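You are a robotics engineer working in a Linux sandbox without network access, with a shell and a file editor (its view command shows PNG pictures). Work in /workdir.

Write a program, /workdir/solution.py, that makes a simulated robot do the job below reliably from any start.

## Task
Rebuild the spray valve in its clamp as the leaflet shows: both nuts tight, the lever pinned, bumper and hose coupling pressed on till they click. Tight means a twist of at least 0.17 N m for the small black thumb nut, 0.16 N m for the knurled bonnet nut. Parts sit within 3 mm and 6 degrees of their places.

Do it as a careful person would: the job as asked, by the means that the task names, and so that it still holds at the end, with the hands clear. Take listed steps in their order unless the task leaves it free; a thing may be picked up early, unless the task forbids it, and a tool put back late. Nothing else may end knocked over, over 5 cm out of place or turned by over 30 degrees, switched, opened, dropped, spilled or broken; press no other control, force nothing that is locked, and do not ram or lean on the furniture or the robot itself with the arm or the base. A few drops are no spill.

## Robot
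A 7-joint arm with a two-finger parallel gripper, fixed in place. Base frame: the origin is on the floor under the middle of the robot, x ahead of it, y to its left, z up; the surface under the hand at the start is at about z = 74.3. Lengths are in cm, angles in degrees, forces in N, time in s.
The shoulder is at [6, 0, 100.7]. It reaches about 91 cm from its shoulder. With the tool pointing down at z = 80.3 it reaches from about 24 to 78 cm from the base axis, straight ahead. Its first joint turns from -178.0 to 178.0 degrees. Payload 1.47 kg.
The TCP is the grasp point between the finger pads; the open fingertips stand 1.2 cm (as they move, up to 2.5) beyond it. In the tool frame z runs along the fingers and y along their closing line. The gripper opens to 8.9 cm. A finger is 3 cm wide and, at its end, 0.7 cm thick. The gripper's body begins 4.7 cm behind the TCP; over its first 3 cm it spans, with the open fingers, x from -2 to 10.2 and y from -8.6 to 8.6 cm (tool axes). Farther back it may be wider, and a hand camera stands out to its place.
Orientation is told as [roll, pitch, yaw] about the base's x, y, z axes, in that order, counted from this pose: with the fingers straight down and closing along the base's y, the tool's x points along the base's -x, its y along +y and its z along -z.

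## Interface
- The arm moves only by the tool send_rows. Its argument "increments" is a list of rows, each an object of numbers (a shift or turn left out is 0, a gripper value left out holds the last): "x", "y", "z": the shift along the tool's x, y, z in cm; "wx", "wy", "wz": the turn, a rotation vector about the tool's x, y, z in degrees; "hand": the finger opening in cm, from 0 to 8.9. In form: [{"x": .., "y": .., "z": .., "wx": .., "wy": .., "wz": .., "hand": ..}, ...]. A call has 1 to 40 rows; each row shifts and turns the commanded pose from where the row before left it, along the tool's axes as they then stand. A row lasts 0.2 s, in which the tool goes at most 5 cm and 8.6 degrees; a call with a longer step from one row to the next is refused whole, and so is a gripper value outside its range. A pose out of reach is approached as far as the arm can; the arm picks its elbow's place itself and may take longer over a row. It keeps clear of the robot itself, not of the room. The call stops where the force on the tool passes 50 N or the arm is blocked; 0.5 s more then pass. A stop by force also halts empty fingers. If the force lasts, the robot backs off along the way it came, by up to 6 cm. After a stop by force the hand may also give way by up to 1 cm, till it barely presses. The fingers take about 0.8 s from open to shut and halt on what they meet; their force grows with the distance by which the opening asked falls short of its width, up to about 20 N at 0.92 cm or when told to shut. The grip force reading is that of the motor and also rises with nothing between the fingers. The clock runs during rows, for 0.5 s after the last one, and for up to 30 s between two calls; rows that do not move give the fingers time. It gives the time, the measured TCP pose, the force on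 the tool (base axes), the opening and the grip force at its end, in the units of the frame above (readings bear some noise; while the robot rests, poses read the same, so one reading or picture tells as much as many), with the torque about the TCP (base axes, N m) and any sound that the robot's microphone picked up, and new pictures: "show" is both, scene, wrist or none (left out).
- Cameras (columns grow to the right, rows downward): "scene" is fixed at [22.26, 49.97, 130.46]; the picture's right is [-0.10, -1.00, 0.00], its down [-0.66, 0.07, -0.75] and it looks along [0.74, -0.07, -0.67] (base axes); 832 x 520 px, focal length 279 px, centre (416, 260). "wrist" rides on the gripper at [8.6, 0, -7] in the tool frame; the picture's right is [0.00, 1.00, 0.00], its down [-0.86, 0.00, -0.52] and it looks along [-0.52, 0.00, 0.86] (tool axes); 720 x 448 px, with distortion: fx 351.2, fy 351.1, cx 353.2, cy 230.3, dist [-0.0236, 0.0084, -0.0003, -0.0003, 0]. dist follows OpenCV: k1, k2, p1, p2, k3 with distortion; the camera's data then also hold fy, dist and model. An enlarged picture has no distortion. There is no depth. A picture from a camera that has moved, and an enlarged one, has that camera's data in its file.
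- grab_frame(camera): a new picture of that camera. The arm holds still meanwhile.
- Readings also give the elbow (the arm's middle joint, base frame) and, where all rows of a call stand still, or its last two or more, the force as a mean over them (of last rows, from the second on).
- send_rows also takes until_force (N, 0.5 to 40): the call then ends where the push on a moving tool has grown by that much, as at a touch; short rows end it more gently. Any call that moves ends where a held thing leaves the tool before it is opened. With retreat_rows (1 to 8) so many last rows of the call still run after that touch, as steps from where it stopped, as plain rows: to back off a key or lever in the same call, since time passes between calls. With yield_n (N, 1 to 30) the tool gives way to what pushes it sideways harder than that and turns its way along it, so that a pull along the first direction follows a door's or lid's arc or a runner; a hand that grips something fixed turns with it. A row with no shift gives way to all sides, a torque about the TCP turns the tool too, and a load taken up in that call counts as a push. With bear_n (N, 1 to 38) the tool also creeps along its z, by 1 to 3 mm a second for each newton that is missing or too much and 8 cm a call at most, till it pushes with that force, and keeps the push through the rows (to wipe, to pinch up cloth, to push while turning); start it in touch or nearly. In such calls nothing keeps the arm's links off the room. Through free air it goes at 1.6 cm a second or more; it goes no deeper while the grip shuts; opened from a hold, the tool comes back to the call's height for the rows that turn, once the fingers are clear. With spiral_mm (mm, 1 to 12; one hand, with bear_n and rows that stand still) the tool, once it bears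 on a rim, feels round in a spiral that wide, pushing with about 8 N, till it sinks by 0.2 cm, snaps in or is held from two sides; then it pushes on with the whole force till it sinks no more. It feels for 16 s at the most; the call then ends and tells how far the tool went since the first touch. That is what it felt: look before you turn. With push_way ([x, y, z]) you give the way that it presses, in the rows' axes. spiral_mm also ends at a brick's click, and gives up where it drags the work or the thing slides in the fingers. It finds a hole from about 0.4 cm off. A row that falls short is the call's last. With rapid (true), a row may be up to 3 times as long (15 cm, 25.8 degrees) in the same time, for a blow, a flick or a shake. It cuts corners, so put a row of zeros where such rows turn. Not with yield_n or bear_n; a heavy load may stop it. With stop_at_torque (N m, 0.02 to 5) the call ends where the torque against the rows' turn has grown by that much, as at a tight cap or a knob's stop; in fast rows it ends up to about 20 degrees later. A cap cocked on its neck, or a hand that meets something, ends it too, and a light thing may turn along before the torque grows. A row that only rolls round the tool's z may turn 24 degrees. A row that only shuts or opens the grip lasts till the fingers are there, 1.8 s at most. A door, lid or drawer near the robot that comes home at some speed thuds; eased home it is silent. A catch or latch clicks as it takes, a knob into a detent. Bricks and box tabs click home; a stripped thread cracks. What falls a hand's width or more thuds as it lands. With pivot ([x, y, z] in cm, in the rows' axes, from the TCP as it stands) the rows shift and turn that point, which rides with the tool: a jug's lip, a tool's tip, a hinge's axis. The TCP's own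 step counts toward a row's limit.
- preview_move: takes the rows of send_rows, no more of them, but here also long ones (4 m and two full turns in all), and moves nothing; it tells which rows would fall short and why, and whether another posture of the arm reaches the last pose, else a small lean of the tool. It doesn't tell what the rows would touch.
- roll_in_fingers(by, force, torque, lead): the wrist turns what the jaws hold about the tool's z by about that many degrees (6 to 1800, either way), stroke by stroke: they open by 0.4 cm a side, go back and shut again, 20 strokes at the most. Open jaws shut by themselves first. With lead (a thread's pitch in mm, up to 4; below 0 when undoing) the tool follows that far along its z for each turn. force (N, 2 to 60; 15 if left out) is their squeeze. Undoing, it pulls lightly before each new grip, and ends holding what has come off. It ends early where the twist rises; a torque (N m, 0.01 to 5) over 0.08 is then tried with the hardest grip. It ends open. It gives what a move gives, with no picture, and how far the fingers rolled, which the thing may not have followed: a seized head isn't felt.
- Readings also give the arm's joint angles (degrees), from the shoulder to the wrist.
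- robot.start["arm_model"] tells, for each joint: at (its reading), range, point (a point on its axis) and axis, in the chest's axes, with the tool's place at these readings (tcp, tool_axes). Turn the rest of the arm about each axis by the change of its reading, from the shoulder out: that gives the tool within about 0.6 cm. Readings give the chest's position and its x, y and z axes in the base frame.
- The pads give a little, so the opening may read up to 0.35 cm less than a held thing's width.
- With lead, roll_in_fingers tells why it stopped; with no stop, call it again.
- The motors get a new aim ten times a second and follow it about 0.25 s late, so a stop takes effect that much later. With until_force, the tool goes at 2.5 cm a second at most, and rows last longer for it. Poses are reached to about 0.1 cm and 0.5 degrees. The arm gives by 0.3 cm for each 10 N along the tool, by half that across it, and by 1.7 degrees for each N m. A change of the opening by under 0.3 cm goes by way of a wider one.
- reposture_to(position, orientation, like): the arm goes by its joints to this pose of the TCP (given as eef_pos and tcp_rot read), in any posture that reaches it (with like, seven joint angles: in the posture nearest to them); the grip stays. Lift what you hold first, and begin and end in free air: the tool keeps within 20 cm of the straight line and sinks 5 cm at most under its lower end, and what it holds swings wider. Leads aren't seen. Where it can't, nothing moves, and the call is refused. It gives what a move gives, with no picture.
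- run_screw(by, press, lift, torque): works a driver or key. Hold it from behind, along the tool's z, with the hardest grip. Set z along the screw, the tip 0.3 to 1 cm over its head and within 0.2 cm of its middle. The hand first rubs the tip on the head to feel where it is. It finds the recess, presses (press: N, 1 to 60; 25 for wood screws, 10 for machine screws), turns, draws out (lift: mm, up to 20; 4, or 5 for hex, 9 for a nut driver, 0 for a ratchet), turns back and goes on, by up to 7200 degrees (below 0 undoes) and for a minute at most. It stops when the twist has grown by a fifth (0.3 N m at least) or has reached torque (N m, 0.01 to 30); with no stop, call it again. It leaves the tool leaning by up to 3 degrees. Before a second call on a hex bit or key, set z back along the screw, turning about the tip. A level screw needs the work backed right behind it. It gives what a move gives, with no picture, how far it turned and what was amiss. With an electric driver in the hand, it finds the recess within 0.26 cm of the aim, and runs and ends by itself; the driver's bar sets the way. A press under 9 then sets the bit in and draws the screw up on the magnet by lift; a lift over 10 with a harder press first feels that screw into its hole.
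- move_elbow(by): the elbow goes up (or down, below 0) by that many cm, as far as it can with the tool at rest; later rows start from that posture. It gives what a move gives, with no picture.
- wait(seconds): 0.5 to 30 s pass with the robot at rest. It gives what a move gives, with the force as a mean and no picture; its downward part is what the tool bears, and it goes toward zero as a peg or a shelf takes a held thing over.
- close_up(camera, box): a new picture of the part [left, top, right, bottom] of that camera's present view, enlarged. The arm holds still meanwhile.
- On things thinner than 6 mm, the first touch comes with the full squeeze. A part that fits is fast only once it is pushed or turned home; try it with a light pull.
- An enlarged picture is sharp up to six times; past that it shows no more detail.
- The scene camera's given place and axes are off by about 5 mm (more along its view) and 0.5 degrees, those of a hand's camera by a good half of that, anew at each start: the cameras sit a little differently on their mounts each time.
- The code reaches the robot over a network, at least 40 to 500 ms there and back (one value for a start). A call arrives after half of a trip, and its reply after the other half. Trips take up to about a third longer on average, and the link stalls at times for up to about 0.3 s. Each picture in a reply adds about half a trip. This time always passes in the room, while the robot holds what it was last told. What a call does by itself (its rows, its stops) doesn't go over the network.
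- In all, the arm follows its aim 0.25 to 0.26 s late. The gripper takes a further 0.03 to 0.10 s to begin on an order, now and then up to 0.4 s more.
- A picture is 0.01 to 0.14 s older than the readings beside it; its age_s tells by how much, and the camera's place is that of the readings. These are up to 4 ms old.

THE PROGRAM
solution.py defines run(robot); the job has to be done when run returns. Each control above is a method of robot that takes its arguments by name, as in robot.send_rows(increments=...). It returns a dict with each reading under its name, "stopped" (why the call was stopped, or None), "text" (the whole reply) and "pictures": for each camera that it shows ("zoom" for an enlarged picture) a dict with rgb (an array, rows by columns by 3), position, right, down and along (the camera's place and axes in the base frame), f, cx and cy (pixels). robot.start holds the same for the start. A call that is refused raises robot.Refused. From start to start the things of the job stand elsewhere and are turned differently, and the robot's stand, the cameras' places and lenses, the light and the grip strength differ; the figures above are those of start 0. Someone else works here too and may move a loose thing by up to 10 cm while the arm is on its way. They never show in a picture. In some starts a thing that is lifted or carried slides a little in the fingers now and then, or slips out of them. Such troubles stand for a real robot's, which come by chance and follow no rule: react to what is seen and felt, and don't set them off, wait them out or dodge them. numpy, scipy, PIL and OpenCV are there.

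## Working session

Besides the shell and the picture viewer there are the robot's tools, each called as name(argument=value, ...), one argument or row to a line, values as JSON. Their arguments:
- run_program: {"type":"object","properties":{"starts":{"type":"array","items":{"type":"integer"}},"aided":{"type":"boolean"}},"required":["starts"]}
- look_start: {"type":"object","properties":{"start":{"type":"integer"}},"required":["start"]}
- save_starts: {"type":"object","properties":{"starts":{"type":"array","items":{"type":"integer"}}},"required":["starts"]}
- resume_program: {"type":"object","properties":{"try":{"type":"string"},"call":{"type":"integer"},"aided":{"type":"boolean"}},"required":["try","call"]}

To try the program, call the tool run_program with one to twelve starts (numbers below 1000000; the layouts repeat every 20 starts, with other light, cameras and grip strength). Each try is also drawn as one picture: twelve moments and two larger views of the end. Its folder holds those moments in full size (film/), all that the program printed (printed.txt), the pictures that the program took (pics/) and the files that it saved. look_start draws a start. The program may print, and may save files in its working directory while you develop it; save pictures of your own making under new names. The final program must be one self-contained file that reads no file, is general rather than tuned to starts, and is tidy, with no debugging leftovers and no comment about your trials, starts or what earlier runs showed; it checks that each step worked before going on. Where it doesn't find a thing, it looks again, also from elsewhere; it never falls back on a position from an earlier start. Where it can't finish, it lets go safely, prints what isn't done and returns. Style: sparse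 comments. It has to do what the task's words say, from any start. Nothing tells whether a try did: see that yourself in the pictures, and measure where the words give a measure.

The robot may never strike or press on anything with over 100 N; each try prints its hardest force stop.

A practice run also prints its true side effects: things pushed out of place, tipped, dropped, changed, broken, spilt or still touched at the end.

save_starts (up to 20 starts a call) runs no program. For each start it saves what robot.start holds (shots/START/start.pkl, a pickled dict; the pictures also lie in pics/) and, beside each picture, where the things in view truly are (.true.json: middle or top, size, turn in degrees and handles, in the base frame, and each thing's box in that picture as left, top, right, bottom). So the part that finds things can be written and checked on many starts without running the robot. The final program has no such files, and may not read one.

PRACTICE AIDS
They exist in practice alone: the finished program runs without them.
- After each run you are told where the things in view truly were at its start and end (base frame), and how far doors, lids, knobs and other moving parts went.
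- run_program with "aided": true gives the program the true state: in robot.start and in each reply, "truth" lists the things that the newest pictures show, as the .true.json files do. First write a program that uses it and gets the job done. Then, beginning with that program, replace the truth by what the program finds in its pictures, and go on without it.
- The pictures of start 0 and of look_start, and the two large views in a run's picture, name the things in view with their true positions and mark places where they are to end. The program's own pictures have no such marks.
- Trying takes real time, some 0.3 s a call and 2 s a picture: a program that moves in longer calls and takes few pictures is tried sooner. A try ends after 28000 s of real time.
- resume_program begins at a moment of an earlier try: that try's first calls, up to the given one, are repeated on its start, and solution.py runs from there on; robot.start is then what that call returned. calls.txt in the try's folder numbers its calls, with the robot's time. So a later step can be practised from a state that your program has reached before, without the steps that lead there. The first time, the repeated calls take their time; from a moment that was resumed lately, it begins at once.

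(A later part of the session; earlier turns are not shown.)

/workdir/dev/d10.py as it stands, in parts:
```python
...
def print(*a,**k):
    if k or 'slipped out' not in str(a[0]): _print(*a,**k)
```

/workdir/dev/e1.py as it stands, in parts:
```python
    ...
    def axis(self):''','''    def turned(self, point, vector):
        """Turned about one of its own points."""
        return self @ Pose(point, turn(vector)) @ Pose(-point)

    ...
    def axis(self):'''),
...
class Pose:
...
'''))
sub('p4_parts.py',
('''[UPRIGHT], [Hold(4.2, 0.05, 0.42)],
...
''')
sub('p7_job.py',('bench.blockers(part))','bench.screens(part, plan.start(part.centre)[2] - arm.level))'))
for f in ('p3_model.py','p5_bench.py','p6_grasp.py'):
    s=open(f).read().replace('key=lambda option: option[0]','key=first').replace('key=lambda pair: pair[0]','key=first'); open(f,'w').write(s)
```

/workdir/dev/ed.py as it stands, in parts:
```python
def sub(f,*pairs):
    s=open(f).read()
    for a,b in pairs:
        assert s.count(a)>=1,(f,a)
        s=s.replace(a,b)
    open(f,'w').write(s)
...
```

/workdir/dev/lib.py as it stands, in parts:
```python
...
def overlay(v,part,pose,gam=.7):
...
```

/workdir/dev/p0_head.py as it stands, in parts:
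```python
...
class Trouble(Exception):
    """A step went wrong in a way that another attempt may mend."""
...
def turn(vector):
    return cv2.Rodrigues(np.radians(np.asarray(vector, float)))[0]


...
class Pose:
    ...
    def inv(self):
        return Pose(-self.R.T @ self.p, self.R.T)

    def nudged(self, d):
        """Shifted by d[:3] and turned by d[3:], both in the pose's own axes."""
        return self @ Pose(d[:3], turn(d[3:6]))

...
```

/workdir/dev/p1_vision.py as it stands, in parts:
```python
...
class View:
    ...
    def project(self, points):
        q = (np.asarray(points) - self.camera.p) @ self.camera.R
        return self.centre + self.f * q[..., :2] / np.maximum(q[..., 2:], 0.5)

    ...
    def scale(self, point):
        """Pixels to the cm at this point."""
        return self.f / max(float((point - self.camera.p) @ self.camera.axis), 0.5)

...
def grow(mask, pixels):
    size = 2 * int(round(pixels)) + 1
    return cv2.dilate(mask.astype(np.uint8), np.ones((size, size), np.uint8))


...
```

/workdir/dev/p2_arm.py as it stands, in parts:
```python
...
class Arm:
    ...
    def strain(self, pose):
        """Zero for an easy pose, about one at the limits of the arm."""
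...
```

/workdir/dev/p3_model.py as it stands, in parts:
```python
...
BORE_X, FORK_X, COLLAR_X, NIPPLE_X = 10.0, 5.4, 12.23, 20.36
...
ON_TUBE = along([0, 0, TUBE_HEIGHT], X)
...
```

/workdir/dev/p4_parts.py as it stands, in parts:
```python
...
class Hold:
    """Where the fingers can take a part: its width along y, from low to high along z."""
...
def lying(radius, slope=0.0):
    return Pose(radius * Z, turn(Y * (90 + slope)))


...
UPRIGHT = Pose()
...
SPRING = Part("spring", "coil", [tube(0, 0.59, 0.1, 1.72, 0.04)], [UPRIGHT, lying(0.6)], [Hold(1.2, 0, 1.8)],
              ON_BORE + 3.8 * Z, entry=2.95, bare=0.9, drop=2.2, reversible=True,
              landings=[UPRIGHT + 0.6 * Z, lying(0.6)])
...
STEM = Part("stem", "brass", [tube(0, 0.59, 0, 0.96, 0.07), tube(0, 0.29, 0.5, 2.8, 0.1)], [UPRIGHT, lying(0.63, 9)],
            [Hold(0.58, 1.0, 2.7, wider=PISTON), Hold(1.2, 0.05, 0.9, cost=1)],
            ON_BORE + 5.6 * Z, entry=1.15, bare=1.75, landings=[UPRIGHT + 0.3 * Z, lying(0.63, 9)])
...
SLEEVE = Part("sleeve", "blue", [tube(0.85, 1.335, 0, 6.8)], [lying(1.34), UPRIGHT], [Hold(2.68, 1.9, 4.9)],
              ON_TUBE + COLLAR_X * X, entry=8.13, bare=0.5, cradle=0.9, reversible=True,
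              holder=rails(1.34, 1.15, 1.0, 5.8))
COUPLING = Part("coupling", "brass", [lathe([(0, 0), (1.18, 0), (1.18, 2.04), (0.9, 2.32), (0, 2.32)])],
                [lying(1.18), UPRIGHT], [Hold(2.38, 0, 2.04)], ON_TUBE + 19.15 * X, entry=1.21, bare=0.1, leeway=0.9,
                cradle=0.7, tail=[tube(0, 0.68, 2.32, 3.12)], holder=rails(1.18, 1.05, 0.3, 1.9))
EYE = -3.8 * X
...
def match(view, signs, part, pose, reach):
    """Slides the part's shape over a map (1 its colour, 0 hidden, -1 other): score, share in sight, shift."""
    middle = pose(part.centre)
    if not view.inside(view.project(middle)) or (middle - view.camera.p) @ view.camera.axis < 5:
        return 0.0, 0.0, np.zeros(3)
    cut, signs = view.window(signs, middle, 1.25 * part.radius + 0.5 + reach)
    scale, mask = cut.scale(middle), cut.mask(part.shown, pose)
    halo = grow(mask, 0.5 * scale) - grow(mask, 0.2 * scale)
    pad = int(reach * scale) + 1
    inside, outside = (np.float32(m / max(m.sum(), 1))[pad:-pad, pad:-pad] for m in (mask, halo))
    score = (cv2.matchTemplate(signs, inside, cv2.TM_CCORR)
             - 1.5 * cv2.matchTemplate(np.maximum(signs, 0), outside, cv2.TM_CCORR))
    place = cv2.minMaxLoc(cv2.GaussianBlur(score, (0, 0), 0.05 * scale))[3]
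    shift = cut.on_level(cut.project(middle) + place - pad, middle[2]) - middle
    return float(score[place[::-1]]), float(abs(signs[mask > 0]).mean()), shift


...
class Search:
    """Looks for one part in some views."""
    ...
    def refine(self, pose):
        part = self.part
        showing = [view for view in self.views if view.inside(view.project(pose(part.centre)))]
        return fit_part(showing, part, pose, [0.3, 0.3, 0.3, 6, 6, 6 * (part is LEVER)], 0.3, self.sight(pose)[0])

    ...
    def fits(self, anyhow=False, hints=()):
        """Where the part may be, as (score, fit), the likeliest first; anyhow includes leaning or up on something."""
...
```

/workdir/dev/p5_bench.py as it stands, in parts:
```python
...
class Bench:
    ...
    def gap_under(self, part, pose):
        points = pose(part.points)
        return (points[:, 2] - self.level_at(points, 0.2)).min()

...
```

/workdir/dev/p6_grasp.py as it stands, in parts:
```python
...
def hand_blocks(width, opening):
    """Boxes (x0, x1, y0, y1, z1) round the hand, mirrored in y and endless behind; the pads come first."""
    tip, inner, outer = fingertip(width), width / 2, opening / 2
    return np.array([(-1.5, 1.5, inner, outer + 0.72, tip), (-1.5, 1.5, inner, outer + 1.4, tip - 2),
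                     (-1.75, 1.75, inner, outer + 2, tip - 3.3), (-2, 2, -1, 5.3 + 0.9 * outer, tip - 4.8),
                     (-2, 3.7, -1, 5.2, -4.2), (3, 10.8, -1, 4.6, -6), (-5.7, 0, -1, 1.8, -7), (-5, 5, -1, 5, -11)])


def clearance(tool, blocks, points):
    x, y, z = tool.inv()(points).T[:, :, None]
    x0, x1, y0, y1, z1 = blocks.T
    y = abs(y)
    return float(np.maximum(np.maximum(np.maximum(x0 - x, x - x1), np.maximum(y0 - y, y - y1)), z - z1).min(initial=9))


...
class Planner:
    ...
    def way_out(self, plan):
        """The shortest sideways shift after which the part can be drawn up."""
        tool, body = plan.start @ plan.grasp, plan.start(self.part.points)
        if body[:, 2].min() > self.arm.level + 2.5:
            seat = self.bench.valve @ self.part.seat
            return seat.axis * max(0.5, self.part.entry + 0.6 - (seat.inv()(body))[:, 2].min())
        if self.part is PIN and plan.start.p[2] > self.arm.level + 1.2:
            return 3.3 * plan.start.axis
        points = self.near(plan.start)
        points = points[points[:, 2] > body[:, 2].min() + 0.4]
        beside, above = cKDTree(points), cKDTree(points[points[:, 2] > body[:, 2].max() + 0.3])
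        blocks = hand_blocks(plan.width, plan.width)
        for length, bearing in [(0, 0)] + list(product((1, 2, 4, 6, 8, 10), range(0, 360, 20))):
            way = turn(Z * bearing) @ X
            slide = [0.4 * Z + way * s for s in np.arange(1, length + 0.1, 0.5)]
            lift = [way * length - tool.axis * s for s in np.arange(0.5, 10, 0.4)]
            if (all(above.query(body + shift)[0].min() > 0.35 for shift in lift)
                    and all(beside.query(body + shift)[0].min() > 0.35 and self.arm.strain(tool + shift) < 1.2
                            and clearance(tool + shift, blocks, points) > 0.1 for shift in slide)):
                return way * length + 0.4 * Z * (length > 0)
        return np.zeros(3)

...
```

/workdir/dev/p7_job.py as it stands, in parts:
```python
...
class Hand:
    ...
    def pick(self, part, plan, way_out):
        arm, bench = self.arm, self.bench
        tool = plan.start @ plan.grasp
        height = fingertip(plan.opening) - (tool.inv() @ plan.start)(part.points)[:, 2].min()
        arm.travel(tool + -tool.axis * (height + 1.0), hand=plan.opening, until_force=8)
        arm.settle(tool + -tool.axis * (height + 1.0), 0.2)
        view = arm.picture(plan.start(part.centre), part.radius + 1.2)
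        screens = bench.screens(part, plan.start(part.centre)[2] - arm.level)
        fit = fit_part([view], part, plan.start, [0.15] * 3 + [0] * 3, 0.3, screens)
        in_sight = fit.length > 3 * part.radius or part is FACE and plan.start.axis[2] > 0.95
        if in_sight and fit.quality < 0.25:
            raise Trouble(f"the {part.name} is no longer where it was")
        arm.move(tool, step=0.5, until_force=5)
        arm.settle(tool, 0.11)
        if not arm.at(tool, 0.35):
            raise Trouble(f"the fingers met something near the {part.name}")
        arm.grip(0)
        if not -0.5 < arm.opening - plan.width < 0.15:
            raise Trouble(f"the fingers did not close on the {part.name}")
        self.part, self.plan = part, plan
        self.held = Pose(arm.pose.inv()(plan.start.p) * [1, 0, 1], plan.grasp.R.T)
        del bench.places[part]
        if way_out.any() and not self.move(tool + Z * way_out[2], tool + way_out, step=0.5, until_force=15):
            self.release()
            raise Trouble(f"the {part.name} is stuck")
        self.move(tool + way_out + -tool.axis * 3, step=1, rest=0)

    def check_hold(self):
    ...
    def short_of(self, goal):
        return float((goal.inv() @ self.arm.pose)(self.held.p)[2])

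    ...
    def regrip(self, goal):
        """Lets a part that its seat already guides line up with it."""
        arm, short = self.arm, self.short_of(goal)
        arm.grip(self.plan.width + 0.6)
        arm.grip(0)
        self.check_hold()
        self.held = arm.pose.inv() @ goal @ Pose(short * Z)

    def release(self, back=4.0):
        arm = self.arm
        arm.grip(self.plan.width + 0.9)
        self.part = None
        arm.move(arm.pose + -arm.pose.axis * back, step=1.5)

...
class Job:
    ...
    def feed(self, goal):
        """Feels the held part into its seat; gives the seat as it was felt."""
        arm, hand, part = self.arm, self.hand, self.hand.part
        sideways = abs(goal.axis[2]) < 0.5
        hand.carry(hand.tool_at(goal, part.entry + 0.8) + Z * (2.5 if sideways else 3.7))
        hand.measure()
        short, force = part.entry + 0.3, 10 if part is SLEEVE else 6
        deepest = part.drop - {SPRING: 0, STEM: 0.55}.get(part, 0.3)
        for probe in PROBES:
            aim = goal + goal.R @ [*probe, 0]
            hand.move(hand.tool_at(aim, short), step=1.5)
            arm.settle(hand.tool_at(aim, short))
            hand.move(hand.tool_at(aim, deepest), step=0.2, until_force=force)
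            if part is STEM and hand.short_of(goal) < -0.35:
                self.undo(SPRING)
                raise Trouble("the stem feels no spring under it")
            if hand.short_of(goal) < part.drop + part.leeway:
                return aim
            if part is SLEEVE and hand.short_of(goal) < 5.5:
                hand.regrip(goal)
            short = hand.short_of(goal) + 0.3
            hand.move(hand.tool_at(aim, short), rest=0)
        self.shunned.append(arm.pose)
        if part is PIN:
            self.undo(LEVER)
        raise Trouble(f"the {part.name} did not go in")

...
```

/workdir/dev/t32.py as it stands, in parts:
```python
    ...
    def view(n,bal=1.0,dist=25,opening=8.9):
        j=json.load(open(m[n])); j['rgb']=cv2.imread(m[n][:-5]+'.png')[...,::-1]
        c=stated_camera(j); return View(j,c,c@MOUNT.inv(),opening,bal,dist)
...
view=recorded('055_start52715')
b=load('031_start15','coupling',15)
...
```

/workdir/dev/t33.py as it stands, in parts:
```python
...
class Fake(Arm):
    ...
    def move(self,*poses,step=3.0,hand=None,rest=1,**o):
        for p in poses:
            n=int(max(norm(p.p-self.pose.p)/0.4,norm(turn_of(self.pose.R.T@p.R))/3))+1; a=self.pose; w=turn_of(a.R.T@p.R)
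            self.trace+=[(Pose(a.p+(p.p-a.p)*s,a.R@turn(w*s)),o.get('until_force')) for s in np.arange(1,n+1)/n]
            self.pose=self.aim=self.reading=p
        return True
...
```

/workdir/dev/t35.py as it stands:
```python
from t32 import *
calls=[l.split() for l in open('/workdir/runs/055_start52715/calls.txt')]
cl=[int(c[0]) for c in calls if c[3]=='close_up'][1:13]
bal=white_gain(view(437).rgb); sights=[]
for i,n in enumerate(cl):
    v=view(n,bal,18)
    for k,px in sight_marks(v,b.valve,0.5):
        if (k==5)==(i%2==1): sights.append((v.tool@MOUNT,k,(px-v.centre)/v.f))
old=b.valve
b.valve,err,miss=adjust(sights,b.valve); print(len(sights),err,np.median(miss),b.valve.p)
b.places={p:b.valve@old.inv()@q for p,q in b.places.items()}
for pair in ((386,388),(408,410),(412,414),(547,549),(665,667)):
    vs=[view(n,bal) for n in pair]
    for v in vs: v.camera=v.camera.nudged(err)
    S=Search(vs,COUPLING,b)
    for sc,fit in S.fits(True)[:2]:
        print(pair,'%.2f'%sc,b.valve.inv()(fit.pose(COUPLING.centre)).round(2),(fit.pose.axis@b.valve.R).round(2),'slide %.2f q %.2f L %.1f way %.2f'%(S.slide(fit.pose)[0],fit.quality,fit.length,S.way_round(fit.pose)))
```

```bash
cd /workdir/dev; mkdir -p bak5; cp p[0-9]_*.py bak5/; cat ed.py; python3 t4.py > /tmp/t4_old.txt; python3 - <<'EOF'
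from ed import *
sub('p6_grasp.py','''        blocks = hand_blocks(plan.width, plan.width)
        for length, bearing in [(0, 0)] + list(product((1, 2, 4, 6, 8, 10), range(0, 360, 20))):
            way = turn(Z * bearing) @ X
            slide = [0.4 * Z + way * s for s in np.arange(1, length + 0.1, 0.5)]
            lift = [way * length - tool.axis * s for s in np.arange(0.5, 10, 0.4)]
            if (all(above.query(body + shift)[0].min() > 0.35 for shift in lift)
                    and all(beside.query(body + shift)[0].min() > 0.35 and self.arm.strain(tool + shift) < 1.2
                            and clearance(tool + shift, blocks, points) > 0.1 for shift in slide)):
                return way * length + 0.4 * Z * (length > 0)
''','''        blocks, gap = hand_blocks(plan.width, plan.width), min(0.18, beside.query(body)[0].min() - 0.15)
        shifts = [(0, 0)] + list(product((1, 2, 4, 6, 8, 10), range(0, 360, 20)))
        for (margin, rise), (length, bearing) in product(((0.35, 0.4), (0.18, 0.1)), shifts):
            way = turn(Z * bearing) @ X
            slide = [rise * Z + way * s for s in np.arange(1, length + 0.1, 0.5)]
            lift = [body + way * length - tool.axis * s for s in np.arange(0.5, 10, 0.4)]
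            if (all(above.query(lifted)[0].min() > 0.35 and beside.query(lifted)[0].min() > gap for lifted in lift)
                    and all(beside.query(body + shift)[0].min() > margin and self.arm.strain(tool + shift) < 1.2
                            and clearance(tool + shift, blocks, points) > margin - 0.25 for shift in slide)):
                return way * length + rise * Z * (length > 0)
''')
sub('p7_job.py','''        if way_out.any() and not self.move(tool + Z * way_out[2], tool + way_out, step=0.5, until_force=15):
            self.release()
            raise Trouble(f"the {part.name} is stuck")
        self.move(tool + way_out + -tool.axis * 3, step=1, rest=0)
''','''        self.draw_out(tool, way_out)

    def draw_out(self, tool, way_out):
        """Lifts the part clear of what is round it; if it catches on something, it is put back."""
        arm, part = self.arm, self.part
        way = [tool + Z * way_out[2], tool + way_out] if way_out.any() else []
        self.move(*way, tool + way_out + -tool.axis * 3, step=0.5, rest=0, until_force=15)
        if "force" in str(arm.stopped):
            self.move(tool, step=0.5, until_force=8)
            self.bench.places[part] = arm.pose @ self.held
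            self.release()
            raise Trouble(f"the {part.name} is stuck")
''')
sub('p7_job.py','''        short, force = part.entry + 0.3, 10 if part is SLEEVE else 6
        deepest = part.drop - {SPRING: 0, STEM: 0.55}.get(part, 0.3)
''','''        force, back = (10, 0.5) if part is SLEEVE else (6, 0.3)
        short, deepest = part.entry + 0.3, part.drop - {SPRING: 0, STEM: 0.55}.get(part, 0.3)
''')
sub('p7_job.py','''                hand.regrip(goal)
            short = hand.short_of(goal) + 0.3
''','''                hand.regrip(goal)
            elif part is SLEEVE:
                goal += 0.015 * (arm.force - goal.axis * (arm.force @ goal.axis))
            short = hand.short_of(goal) + back
''')
sub('p4_parts.py','''    halo = grow(mask, 0.5 * scale) - grow(mask, 0.2 * scale)
''','''    halo = grow(mask, 0.5 * scale) - grow(mask, 0.2 * scale)
    if part is COUPLING and (view.camera.p - middle) @ pose.axis > 0:
        mask = mask > cut.mask(part.tail, pose)
''')
sub('p4_parts.py','ON_TUBE + COLLAR_X * X, entry','ON_TUBE + [COLLAR_X, 0, -0.07], entry')
sub('p4_parts.py','''                [lying(1.18), UPRIGHT], [Hold(2.38, 0, 2.04)], ON_TUBE + 19.15 * X, entry=1.21, bare=0.1, leeway=0.9,
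                cradle=0.7, tail=''','''                [lying(1.18), UPRIGHT], [Hold(2.38, 0, 2.04)], ON_TUBE + [19.15, 0, -0.05], entry=1.21, bare=0.1,
                leeway=0.9, cradle=0.7, tail=''')
EOF
sed -n 1,110p p0_head.py; python3 t35.py; python3 t33.py | cut -c1-260
```

```text
def sub(f,*pairs):
    s=open(f).read()
    for a,b in pairs:
        assert s.count(a)>=1,(f,a)
        s=s.replace(a,b)
    open(f,'w').write(s)
def between(f,a,b,new):
    s=open(f).read(); i=s.index(a); j=s.index(b,i) if b else len(s)
    open(f,'w').write(s[:i]+new+s[j:])
"""Rebuilds the spray valve in its clamp. Lengths in cm, angles in degrees, forces in N."""
from contextlib import suppress
from copy import copy
from dataclasses import dataclass, field, replace
from itertools import product
from math import acos, atan2, degrees, hypot, sqrt

import cv2
import numpy as np
from scipy.optimize import least_squares
from scipy.spatial import cKDTree
from scipy.spatial.transform import Rotation

X, Y, Z = np.eye(3)
DOWN = np.diag([-1.0, 1.0, -1.0])
CAMERA_AT = np.array([8.626, 0.0, -7.0])
CAMERA_AXES = np.array([[0.0, -0.8561, -0.5168], [1.0, 0.0, 0.0], [0.0, -0.5168, 0.8561]])
WRIST_SIZE = np.array([720, 448])


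class Trouble(Exception):
    """A step went wrong in a way that another attempt may mend."""


class GiveUp(Exception):
    """The job cannot be finished."""


# ---------------------------------------------------------------- geometry

def norm(v):
    return hypot(*v)


def unit(v):
    v = np.asarray(v, float)
    return v / (np.linalg.norm(v, axis=-1, keepdims=True) + 1e-12)


def flat(v):
    return np.array([v[0], v[1], 0.0])


def turn(vector):
    return cv2.Rodrigues(np.radians(np.asarray(vector, float)))[0]


def turn_of(R):
    return np.degrees(cv2.Rodrigues(R)[0][:, 0])


def angle(a, b):
    return degrees(acos(min(1.0, max(-1.0, np.dot(a, b) / (norm(a) * norm(b) + 1e-12)))))


def swing(a, b):
    """The shortest rotation that takes direction a to direction b."""
    axis = np.cross(a, b)
    if norm(axis) < 1e-9:
        axis = np.cross(a, [0.6, 0.8, 0.1])
    return turn(unit(axis) * angle(a, b))


def heading(v):
    return degrees(atan2(v[1], v[0]))


def first(option):
    return option[0]


class Pose:
    def __init__(self, p=(0, 0, 0), R=None):
        self.p = np.array(p, float)
        self.R = np.eye(3) if R is None else np.array(R, float)

    def __matmul__(self, other):
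        return Pose(self(other.p), self.R @ other.R)

    def __call__(self, points):
        return np.asarray(points, float) @ self.R.T + self.p

    def __add__(self, shift):
        return Pose(self.p + shift, self.R)

    def inv(self):
        return Pose(-self.R.T @ self.p, self.R.T)

    def nudged(self, d):
        """Shifted by d[:3] and turned by d[3:], both in the pose's own axes."""
        return self @ Pose(d[:3], turn(d[3:6]))

    def turned(self, point, vector):
        """Turned about one of its own points."""
        return self @ Pose(point, turn(vector)) @ Pose(-point)

    @property
    def axis(self):
        return self.R[:, 2]


def along(p, axis):
    return Pose(p, swing(Z, unit(axis)))


class Mesh:
    """A closed surface of quads, stored as a grid that wraps round both ways."""

    def __init__(self, grid):
        self.grid = np.asarray(grid, float)
30 [-0.081 -0.316 -0.048 -0.04  -0.064 -0.149] 0.013272811501208256 [52.548 42.085 74.169]
(386, 388) 0.67 [21.87 -0.33  1.27] [0.99 0.09 0.07] slide 0.73 q 0.58 L 24.2 way 0.73
(386, 388) 0.66 [21.83 -0.33  1.3 ] [ 1.    0.05 -0.06] slide 0.73 q 0.53 L 24.2 way 0.75
(408, 410) 0.45 [19.15 -0.05  1.81] [0.47 0.17 0.86] slide 0.67 q 0.60 L 20.5 way -0.41
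(408, 410) 0.32 [18.88 -0.13  2.12] [-0.95 -0.32  0.02] slide 0.64 q 0.27 L 15.7 way -0.70
(412, 414) 0.42 [19.15  0.04  1.57] [0.33 0.04 0.94] slide 0.67 q 0.50 L 22.5 way -0.40
(412, 414) 0.41 [19.17 -0.01  1.63] [0.36 0.09 0.93] slide 0.66 q 0.52 L 22.5 way -0.40
(547, 549) 0.53 [19.59 -0.94  1.27] [ 0.01 -0.01  1.  ] slide 0.55 q 0.70 L 25.1 way 0.07
(547, 549) 0.48 [19.59 -0.94  1.27] [ 0.01 -0.01  1.  ] slide 0.55 q 0.69 L 25.2 way 0.07
(665, 667) 0.53 [19.55 -0.95  1.23] [ 0.01 -0.01  1.  ] slide 0.55 q 0.70 L 25.3 way 0.06
(665, 667) 0.49 [19.55 -0.95  1.23] [ 0.02 -0.01  1.  ] slide 0.55 q 0.70 L 25.2 way 0.06
[20.56 -0.6   1.18] seat ('cost 2.7 tilts 5 5', array([22.7, -0.5,  3.3]), array([-0.09, -0.  , -1.  ]), array([ 0.99,  0.05, -0.09]), 0.0)
   way [0.7 0.7 0.4] n0 13 [22.7 -0.5  3.5]1.4/0.6 1.3/0.8 1.4/1.2 [23.5  0.2  4.5]1.0/1.3 1.0/1.4 1.1/1.6 [23.7  0.2  6.7]1.1/1.6 1.2/1.6 1.3/1.6 [23.9  0.2  8.9]1.4/1.7 1.8/2.1 2.4/2.9 [24.1  0.3 11.2]3.0/3.4 3.7/4.0 4.4/4.7 [24.2  0.1 13.4]5.1/5.4 5.8/6.2 6
[20.56 -0.6   1.18] bench ('cost 2.6 tilts 5 5', array([22.7, -0.5,  3.3]), array([-0.09, -0.  , -1.  ]), array([-0.99, -0.05,  0.09]), 0.06)
   way [0.7 0.7 0.4] n0 13 [22.7 -0.5  3.5]1.3/0.6 1.2/0.8 1.5/1.2 [23.5  0.2  4.5]1.1/1.3 1.0/1.4 1.1/1.6 [23.7  0.2  6.7]1.1/1.6 1.2/1.6 1.3/1.6 [23.9  0.2  8.9]1.4/1.7 1.8/2.1 2.3/2.9 [24.1  0.3 11.2]2.9/3.4 3.6/4.0 4.3/4.7 [24.2  0.1 13.4]5.0/5.4 5.7/6.2 6
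[18.8 -0.3  0. ] seat None
[18.8 -0.3  0. ] bench ('cost 13.7 tilts 20 20', array([20.7, -0.3,  3.6]), array([-0.34, -0.  , -0.94]), array([-0.94, -0.  ,  0.34]), 0.73)
   way [0. 0. 0.] n0 8 [20.9 -0.3  3.9]0.1/0.1 0.1/0.1 0.1/0.1 [21.6 -0.3  6. ]0.0/0.1 0.1/0.1 0.0/0.2 [22.2 -0.8  8.1]0.1/0.8 0.1/1.4 0.5/2.1 [22.6 -1.3 10.3]1.1/2.9 1.9/3.7 2.6/4.3 [23.  -1.9 12.4]3.4/5.1 4.1/5.7 4.8/6.5 [23.4 -2.6 14.5]5.6/7.1 6.4/7.9 7.1/8
[19.3 -1.2  0. ] seat None
[19.3 -1.2  0. ] bench ('cost 12.7 tilts 30 60', array([19.8, -2.6,  3.6]), array([-0.17,  0.47, -0.87]), array([ 0.3 , -0.81, -0.5 ]), 0.8)
   way [-0.7 -0.7  0.4] n0 13 [19.8 -2.6  3.8]0.2/0.3 0.3/0.1 0.5/0.4 [19.2 -3.7  4.7]0.5/0.5 0.4/0.4 0.6/0.5 [19.6 -4.7  6.6]0.8/0.8 1.2/1.2 1.6/2.0 [20.  -5.9  8.7]2.1/2.8 2.7/3.5 3.3/4.3 [20.4 -7.  10.8]3.9/5.0 4.6/5.6 5.3/6.2 [20.9 -8.1 12.9]6.1/6.3 6.8/6.
[18.6 -0.2  0.3] seat None
[18.6 -0.2  0.3] bench ('cost 10.1 tilts 20 5', array([20.7, -0.4,  3.6]), array([-0.34,  0.02, -0.94]), array([ 0.93, -0.17, -0.34]), 0.54)
   way [0. 0. 0.] n0 8 [20.9 -0.4  4. ]0.1/0.2 0.1/0.2 0.1/0.2 [21.6 -0.4  6.1]0.0/0.1 0.1/0.1 0.1/0.4 [22.3 -0.8  8.3]0.1/0.9 0.4/1.7 1.1/2.5 [22.9 -1.2 10.6]1.8/3.2 2.6/4.1 3.3/4.8 [23.4 -1.7 12.8]4.0/5.5 4.8/6.3 5.5/6.9 [23.7 -2.4 14.9]6.2/7.6 6.9/8.3 7.7/9Traceback (most recent call last):
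  File "<stdin>", line 2, in <module>
  File "/workdir/dev/ed.py", line 3, in sub
    for a,b in pairs:
        ^^^
ValueError: too many values to unpack (expected 2)
```

```bash
cd /workdir/dev; python3 - <<'EOF'
from ed import *
sub('p6_grasp.py',('''        blocks = hand_blocks(plan.width, plan.width)
        for length, bearing in [(0, 0)] + list(product((1, 2, 4, 6, 8, 10), range(0, 360, 20))):
            way = turn(Z * bearing) @ X
            slide = [0.4 * Z + way * s for s in np.arange(1, length + 0.1, 0.5)]
            lift = [way * length - tool.axis * s for s in np.arange(0.5, 10, 0.4)]
            if (all(above.query(body + shift)[0].min() > 0.35 for shift in lift)
                    and all(beside.query(body + shift)[0].min() > 0.35 and self.arm.strain(tool + shift) < 1.2
                            and clearance(tool + shift, blocks, points) > 0.1 for shift in slide)):
                return way * length + 0.4 * Z * (length > 0)
''','''        blocks, gap = hand_blocks(plan.width, plan.width), min(0.18, beside.query(body)[0].min() - 0.15)
        shifts = [(0, 0)] + list(product((1, 2, 4, 6, 8, 10), range(0, 360, 20)))
        for (margin, rise), (length, bearing) in product(((0.35, 0.4), (0.18, 0.1)), shifts):
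            way = turn(Z * bearing) @ X
            slide = [rise * Z + way * s for s in np.arange(1, length + 0.1, 0.5)]
            lift = (body + way * length - tool.axis * s for s in np.arange(0.5, 10, 0.4))
            if (all(above.query(lifted)[0].min() > 0.35 and beside.query(lifted)[0].min() > gap for lifted in lift)
                    and all(beside.query(body + shift)[0].min() > margin and self.arm.strain(tool + shift) < 1.2
                            and clearance(tool + shift, blocks, points) > margin - 0.25 for shift in slide)):
                return way * length + rise * Z * (length > 0)
'''))
sub('p7_job.py',('''        if way_out.any() and not self.move(tool + Z * way_out[2], tool + way_out, step=0.5, until_force=15):
            self.release()
            raise Trouble(f"the {part.name} is stuck")
        self.move(tool + way_out + -tool.axis * 3, step=1, rest=0)
''','''        self.draw_out(tool, way_out)

    def draw_out(self, tool, way_out):
        """Lifts the part clear of what is round it; if it catches on something, it is put back."""
        arm, part = self.arm, self.part
        if not way_out.any() or self.move(tool + Z * way_out[2], tool + way_out, step=0.5, until_force=15):
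            self.move(tool + way_out + -tool.axis * 3, step=0.5, rest=0, until_force=15)
            if "force" not in str(arm.stopped):
                return
        self.move(tool, step=0.5, until_force=8)
        self.bench.places[part] = arm.pose @ self.held
        self.release()
        raise Trouble(f"the {part.name} is stuck")
'''),('''        short, force = part.entry + 0.3, 10 if part is SLEEVE else 6
        deepest = part.drop - {SPRING: 0, STEM: 0.55}.get(part, 0.3)
''','''        force, back = (10, 0.5) if part is SLEEVE else (6, 0.3)
        short, deepest = part.entry + 0.3, part.drop - {SPRING: 0, STEM: 0.55}.get(part, 0.3)
'''),('''                hand.regrip(goal)
            short = hand.short_of(goal) + 0.3
''','''                hand.regrip(goal)
            elif part is SLEEVE:
                goal += 0.015 * (arm.force - goal.axis * (arm.force @ goal.axis))
            short = hand.short_of(goal) + back
'''))
sub('p4_parts.py',('''    halo = grow(mask, 0.5 * scale) - grow(mask, 0.2 * scale)
''','''    halo = grow(mask, 0.5 * scale) - grow(mask, 0.2 * scale)
    if part is COUPLING and (view.camera.p - middle) @ pose.axis > 0:
        mask = mask > cut.mask(part.tail, pose)
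'''),('ON_TUBE + COLLAR_X * X, entry','ON_TUBE + [COLLAR_X, 0, -0.07], entry'),
('''                [lying(1.18), UPRIGHT], [Hold(2.38, 0, 2.04)], ON_TUBE + 19.15 * X, entry=1.21, bare=0.1, leeway=0.9,
                cradle=0.7, tail=''','''                [lying(1.18), UPRIGHT], [Hold(2.38, 0, 2.04)], ON_TUBE + [19.15, 0, -0.05], entry=1.21, bare=0.1,
                leeway=0.9, cradle=0.7, tail='''))
EOF
python3 t35.py; python3 t33.py | cut -c1-200; python3 t4.py > /tmp/t4_new.txt; diff <(sed 's/ t[0-9.]*$//' /tmp/t4_old.txt) <(sed 's/ t[0-9.]*$//' /tmp/t4_new.txt) | grep -c '^>' ; grep -c W /tmp/t4_old.txt /tmp/t4_new.txt; cat /tmp/t4_new.txt; time python3 t34.py 0 160
```

```text
30 [-0.081 -0.316 -0.048 -0.04  -0.064 -0.149] 0.013272811501208256 [52.548 42.085 74.169]
(386, 388) 0.74 [21.83 -0.33  1.29] [ 1.    0.04 -0.06] slide 0.81 q 0.57 L 24.2 way 0.79
(386, 388) 0.35 [21.82 -0.46  1.56] [ 0.07 -0.89 -0.45] slide 0.65 q 0.35 L 24.3 way -1.42
(408, 410) 0.51 [19.15 -0.05  1.82] [0.48 0.18 0.86] slide 0.78 q 0.60 L 20.5 way -0.41
(408, 410) 0.47 [19.15 -0.05  1.81] [0.47 0.17 0.87] slide 0.78 q 0.52 L 20.5 way -0.41
(412, 414) 0.50 [19.17 -0.01  1.64] [0.37 0.09 0.93] slide 0.80 q 0.54 L 22.4 way -0.40
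(412, 414) 0.46 [19.16  0.03  1.59] [0.34 0.04 0.94] slide 0.81 q 0.52 L 22.4 way -0.40
(547, 549) 0.67 [19.59 -0.94  1.27] [ 0.01 -0.01  1.  ] slide 0.84 q 0.70 L 25.1 way 0.05
(547, 549) 0.61 [19.59 -0.94  1.27] [ 0.01 -0.01  1.  ] slide 0.83 q 0.68 L 25.2 way 0.07
(665, 667) 0.67 [19.55 -0.95  1.23] [ 0.01 -0.01  1.  ] slide 0.84 q 0.69 L 25.3 way 0.06
(665, 667) 0.63 [19.55 -0.95  1.23] [ 0.01 -0.01  1.  ] slide 0.84 q 0.72 L 25.3 way 0.07
[20.56 -0.6   1.18] seat ('cost 2.7 tilts 5 5', array([22.7, -0.5,  3.3]), array([-0.09, -0.  , -1.  ]), array([ 0.99,  0.05, -0.09]), 0.0)
   way [0.7 0.7 0.4] n0 13 [22.7 -0.5  3.5]1.4/0.6 1.3/0.8 1.4/1.2 [23.5  0.2  4.5]1.0/1.3 1.0/1.4 1.1/1.6 [23.7  0.2  6.7]1.1/1.6 1.2/1.6 1.3/1.6 [23.9  0.2  8.9]1.4/1.7 1.8/2.1 2.4/2.9 [24.1  0.3 11
[20.56 -0.6   1.18] bench ('cost 2.6 tilts 5 5', array([22.7, -0.5,  3.3]), array([-0.09, -0.  , -1.  ]), array([-0.99, -0.05,  0.09]), 0.06)
   way [0.7 0.7 0.4] n0 13 [22.7 -0.5  3.5]1.3/0.6 1.2/0.8 1.5/1.2 [23.5  0.2  4.5]1.1/1.3 1.0/1.4 1.1/1.6 [23.7  0.2  6.7]1.1/1.6 1.2/1.6 1.3/1.6 [23.9  0.2  8.9]1.4/1.7 1.8/2.1 2.3/2.9 [24.1  0.3 11
[18.8 -0.3  0. ] seat None
[18.8 -0.3  0. ] bench ('cost 13.7 tilts 20 20', array([20.7, -0.3,  3.6]), array([-0.34, -0.  , -0.94]), array([-0.94, -0.  ,  0.34]), 0.73)
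   way [0. 0. 0.] n0 8 [20.9 -0.3  3.9]0.1/0.1 0.1/0.1 0.1/0.1 [21.6 -0.3  6. ]0.0/0.1 0.1/0.1 0.0/0.2 [22.2 -0.8  8.1]0.1/0.8 0.1/1.4 0.5/2.1 [22.6 -1.3 10.3]1.1/2.9 1.9/3.7 2.6/4.3 [23.  -1.9 12.4]3
[19.3 -1.2  0. ] seat None
[19.3 -1.2  0. ] bench ('cost 12.7 tilts 30 60', array([19.8, -2.6,  3.6]), array([-0.17,  0.47, -0.87]), array([ 0.3 , -0.81, -0.5 ]), 0.8)
   way [-0.7 -0.7  0.4] n0 13 [19.8 -2.6  3.8]0.2/0.3 0.3/0.1 0.5/0.4 [19.2 -3.7  4.7]0.5/0.5 0.4/0.4 0.6/0.5 [19.6 -4.7  6.6]0.8/0.8 1.2/1.2 1.6/2.0 [20.  -5.9  8.7]2.1/2.8 2.7/3.5 3.3/4.3 [20.4 -7. 
[18.6 -0.2  0.3] seat None
[18.6 -0.2  0.3] bench ('cost 10.1 tilts 20 5', array([20.7, -0.4,  3.6]), array([-0.34,  0.02, -0.94]), array([ 0.93, -0.17, -0.34]), 0.54)
   way [ 3.3 -2.3  0.1] n0 20 [20.7 -0.4  3.7]0.1/0.1 0.3/-0.1 0.7/0.2 [22.5 -1.7  3.7]0.9/0.8 1.4/1.2 1.9/1.8 [24.1 -2.7  4.1]2.1/2.1 2.0/2.3 2.0/2.3 [24.9 -2.7  6.2]2.1/2.4 2.2/2.3 2.4/2.4 [25.6 -3.
1
/tmp/t4_old.txt:4
/tmp/t4_new.txt:4
0: 2.8 0.9 2.3 1.0 1.8 3.1 6.9(bonnet 5/5) 0.6 1.6 0.7 2.0 t4.8
1: 2.2 1.4 2.0 1.0 4.9(spring 5/5) 1.5 0.9 0.7 2.2 0.7 2.4 t5.3
2: 2.4 2.6 0.9 W1:2.1(bumper 5/5) 3.6 2.3 0.9 0.5 1.1 0.8 1.8 t5.3
3: 2.1 2.4 1.5 1.0 1.8 2.4 4.3(bonnet 25/25) 0.5 1.1 W2:3.1(lever 5/5) 1.6 t4.0
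4: 1.6 0.9 0.9 2.4 2.3 1.5 2.0 1.0 1.6 W1:3.5(lever 0/0) 1.4 t3.7
5: 2.3 0.9 0.9 2.0 2.6 2.0 2.5 1.0 2.5 0.7 2.4 t4.0
6: 3.6 0.9 2.7 1.0 2.2 2.1 3.2(bonnet 15/15) 0.5 1.1 R13:3.7(lever 5/5) 1.8 t4.4
7: 2.1 1.2 1.3 2.2 2.6 1.9 1.2 0.5 1.1 2.3 1.5 t3.2
8: 1.8 3.2(spray  15/15) 0.8 1.0 2.4 stem X 1.2 1.0 1.6 1.6 1.4 t11.5
9: 2.6 2.5 3.6 1.0 5.5(spring 5/5) 3.4 0.9 1.4 1.6 lever X 1.4 t5.5
10: 3.8 1.0 2.5 1.0 1.8 1.5 1.7 0.5 1.1 7.7(lever 15/15) 1.5 t3.6
11: 3.4 2.9 1.9 1.5 2.8 2.9 R10:10.9(bonnet 20/20) 0.6 1.7 0.7 1.9 t8.5
12: 1.6 1.5 1.6 4.6(bumper 25/25) 2.3 3.9 1.9 1.0 1.6 R99:W6:3.0(lever 20/20) 1.4 t5.4
13: 1.9 0.9 1.5 2.0 6.5(spring 30/30) 3.5 1.7 1.3 1.6 7.3(lever 10/10) 1.4 t3.1
14: 2.3 2.7 1.3 2.1 2.6 1.5 1.4 1.0 1.6 lever X 1.4 t4.1
15: 3.5 1.9 0.9 2.4 1.8 1.5 1.9 0.5 1.1 0.7 1.5 t4.1
16: 2.9 0.9 2.7 1.0 2.6 1.5 1.7 0.5 1.1 2.3 1.8 t4.5
17: 2.0 2.4 1.5 1.1 1.8 4.0(stem 15/15) 0.9 0.5 1.1 2.4 1.4 t3.7
18: 2.0 2.7 1.9 2.3 2.1 5.0(stem 10/10) 2.5 0.5 1.5 0.7 1.9 t4.8
19: 5.3(gasket 17/35) 2.7 0.9 2.3 1.8 2.9 2.1 0.7 1.1 1.6 1.4 t4.6
cases 160 noplan 26 bad 5 unguarded 4 max dt 2.4
31 lever k=10 at=[19.   1.4  0.2] cost=11.0 way=[-0.7 -1.9  0.4] n0=16 n=145 nbad=1 first=[((0.15), 3.15, None, 20)] unguarded=[((0.15), 3.15, None, 20)] dt=0.8
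45 bonnet nut k=18 at=[13.3 -1.2  1.4] cost=14.8 way=[0. 0. 0.] n0=8 n=101 nbad=12 first=[((0.15), 0.04, 15, 2)] unguarded=[((0.07), 0.04, None, 8)] dt=2.4
52 bonnet nut k=19 at=[13.   0.7  1.4] cost=14.2 way=[0. 0. 0.] n0=8 n=94 nbad=12 first=[((0.08), 0.2, 15, 2)] unguarded=[((0.11), 0.17, None, 8)] dt=2.0
95 stem k=8 at=[17.4  0.4  1.4] cost=13.7 way=[-0.9 -0.4  0.4] n0=13 n=132 nbad=2 first=[((0.09), 0.29, 15, 7)] unguarded=[] dt=0.0
132 spray face k=17 at=[-2.7  1.9  0.9] cost=6.1 way=[-0.6  0.8  0.4] n0=13 n=67 nbad=3 first=[((0.11), 1.28, None, 18)] unguarded=[((0.11), 1.28, None, 18)] dt=0.1
real	2m12.927s
user	4m17.832s
sys	0m2.503s
```

```bash
cd /workdir/dev; cat >> t35.py <<'EOF'
ims=[]
vs=[view(n,bal) for n in (408,410,412,414)]
for v in vs: v.camera=v.camera.nudged(err)
S=Search(vs,COUPLING,b)
for pose in (S.fits(True)[0][1].pose, b.valve@Pose([19.0,0.,0])):
    f=S.refine(pose); print(b.valve.inv()(f.pose(COUPLING.centre)).round(2),(f.pose.axis@b.valve.R).round(2),f.quality,S.slide(f.pose)[0],b.gap_under(COUPLING,f.pose))
    for v in vs:
        im=overlay(v,COUPLING,f.pose)
        u=v.project(f.pose(COUPLING.centre)); s=300/(6*v.scale(f.pose.p))
        ims.append(cv2.warpAffine(im,np.array([[s,0,150-s*u[0]],[0,s,150-s*u[1]]]),(300,300)))
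cv2.imwrite('/tmp/a.png',np.vstack([np.hstack(ims[i:i+4]) for i in range(0,len(ims),4)])[...,::-1])
EOF
python3 t35.py | tail -2; diff <(sed 's/ t[0-9.]*$//' /tmp/t4_old.txt) <(sed 's/ t[0-9.]*$//' /tmp/t4_new.txt)
```

```text
[19.15 -0.01  1.64] [0.39 0.09 0.92] 0.505800464037123 0.829608552550673 0.10436587745037684
[19.14 -0.    1.64] [0.37 0.09 0.92] 0.5011600928074246 0.8275302730915322 0.11891698083519486
4c4
< 3: 2.1 2.4 1.5 1.0 1.8 2.4 4.3(bonnet 25/25) 0.5 1.1 W2:3.5(lever 10/10) 1.6
---
> 3: 2.1 2.4 1.5 1.0 1.8 2.4 4.3(bonnet 25/25) 0.5 1.1 W2:3.1(lever 5/5) 1.6
```

View /tmp/a.png

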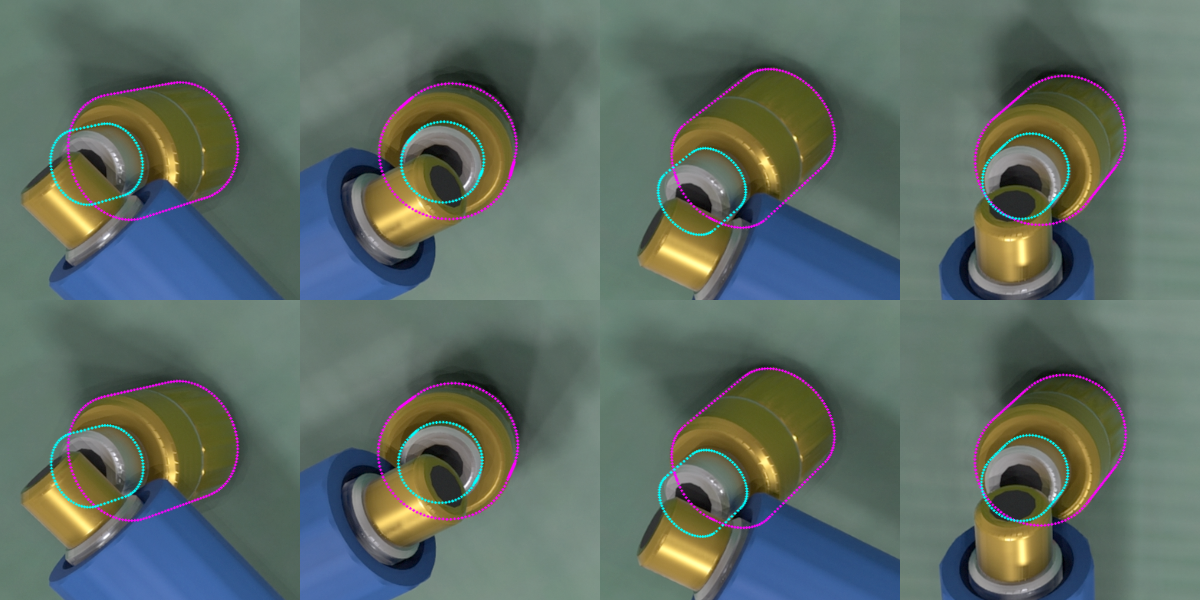

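```bash
cd /workdir; cat dev/p[0-9]_*.py > solution.py; cp solution.py dev/final_v3.py; python3 -c "import solution" && python3 -m pyflakes solution.py 2>&1 | head -3; awk 'length>120' solution.py | wc -l; md5sum solution.py
```

```text
python3.13: No module named pyflakes
0
e1bccf2b871e44bf797429f60638849b  solution.py
```

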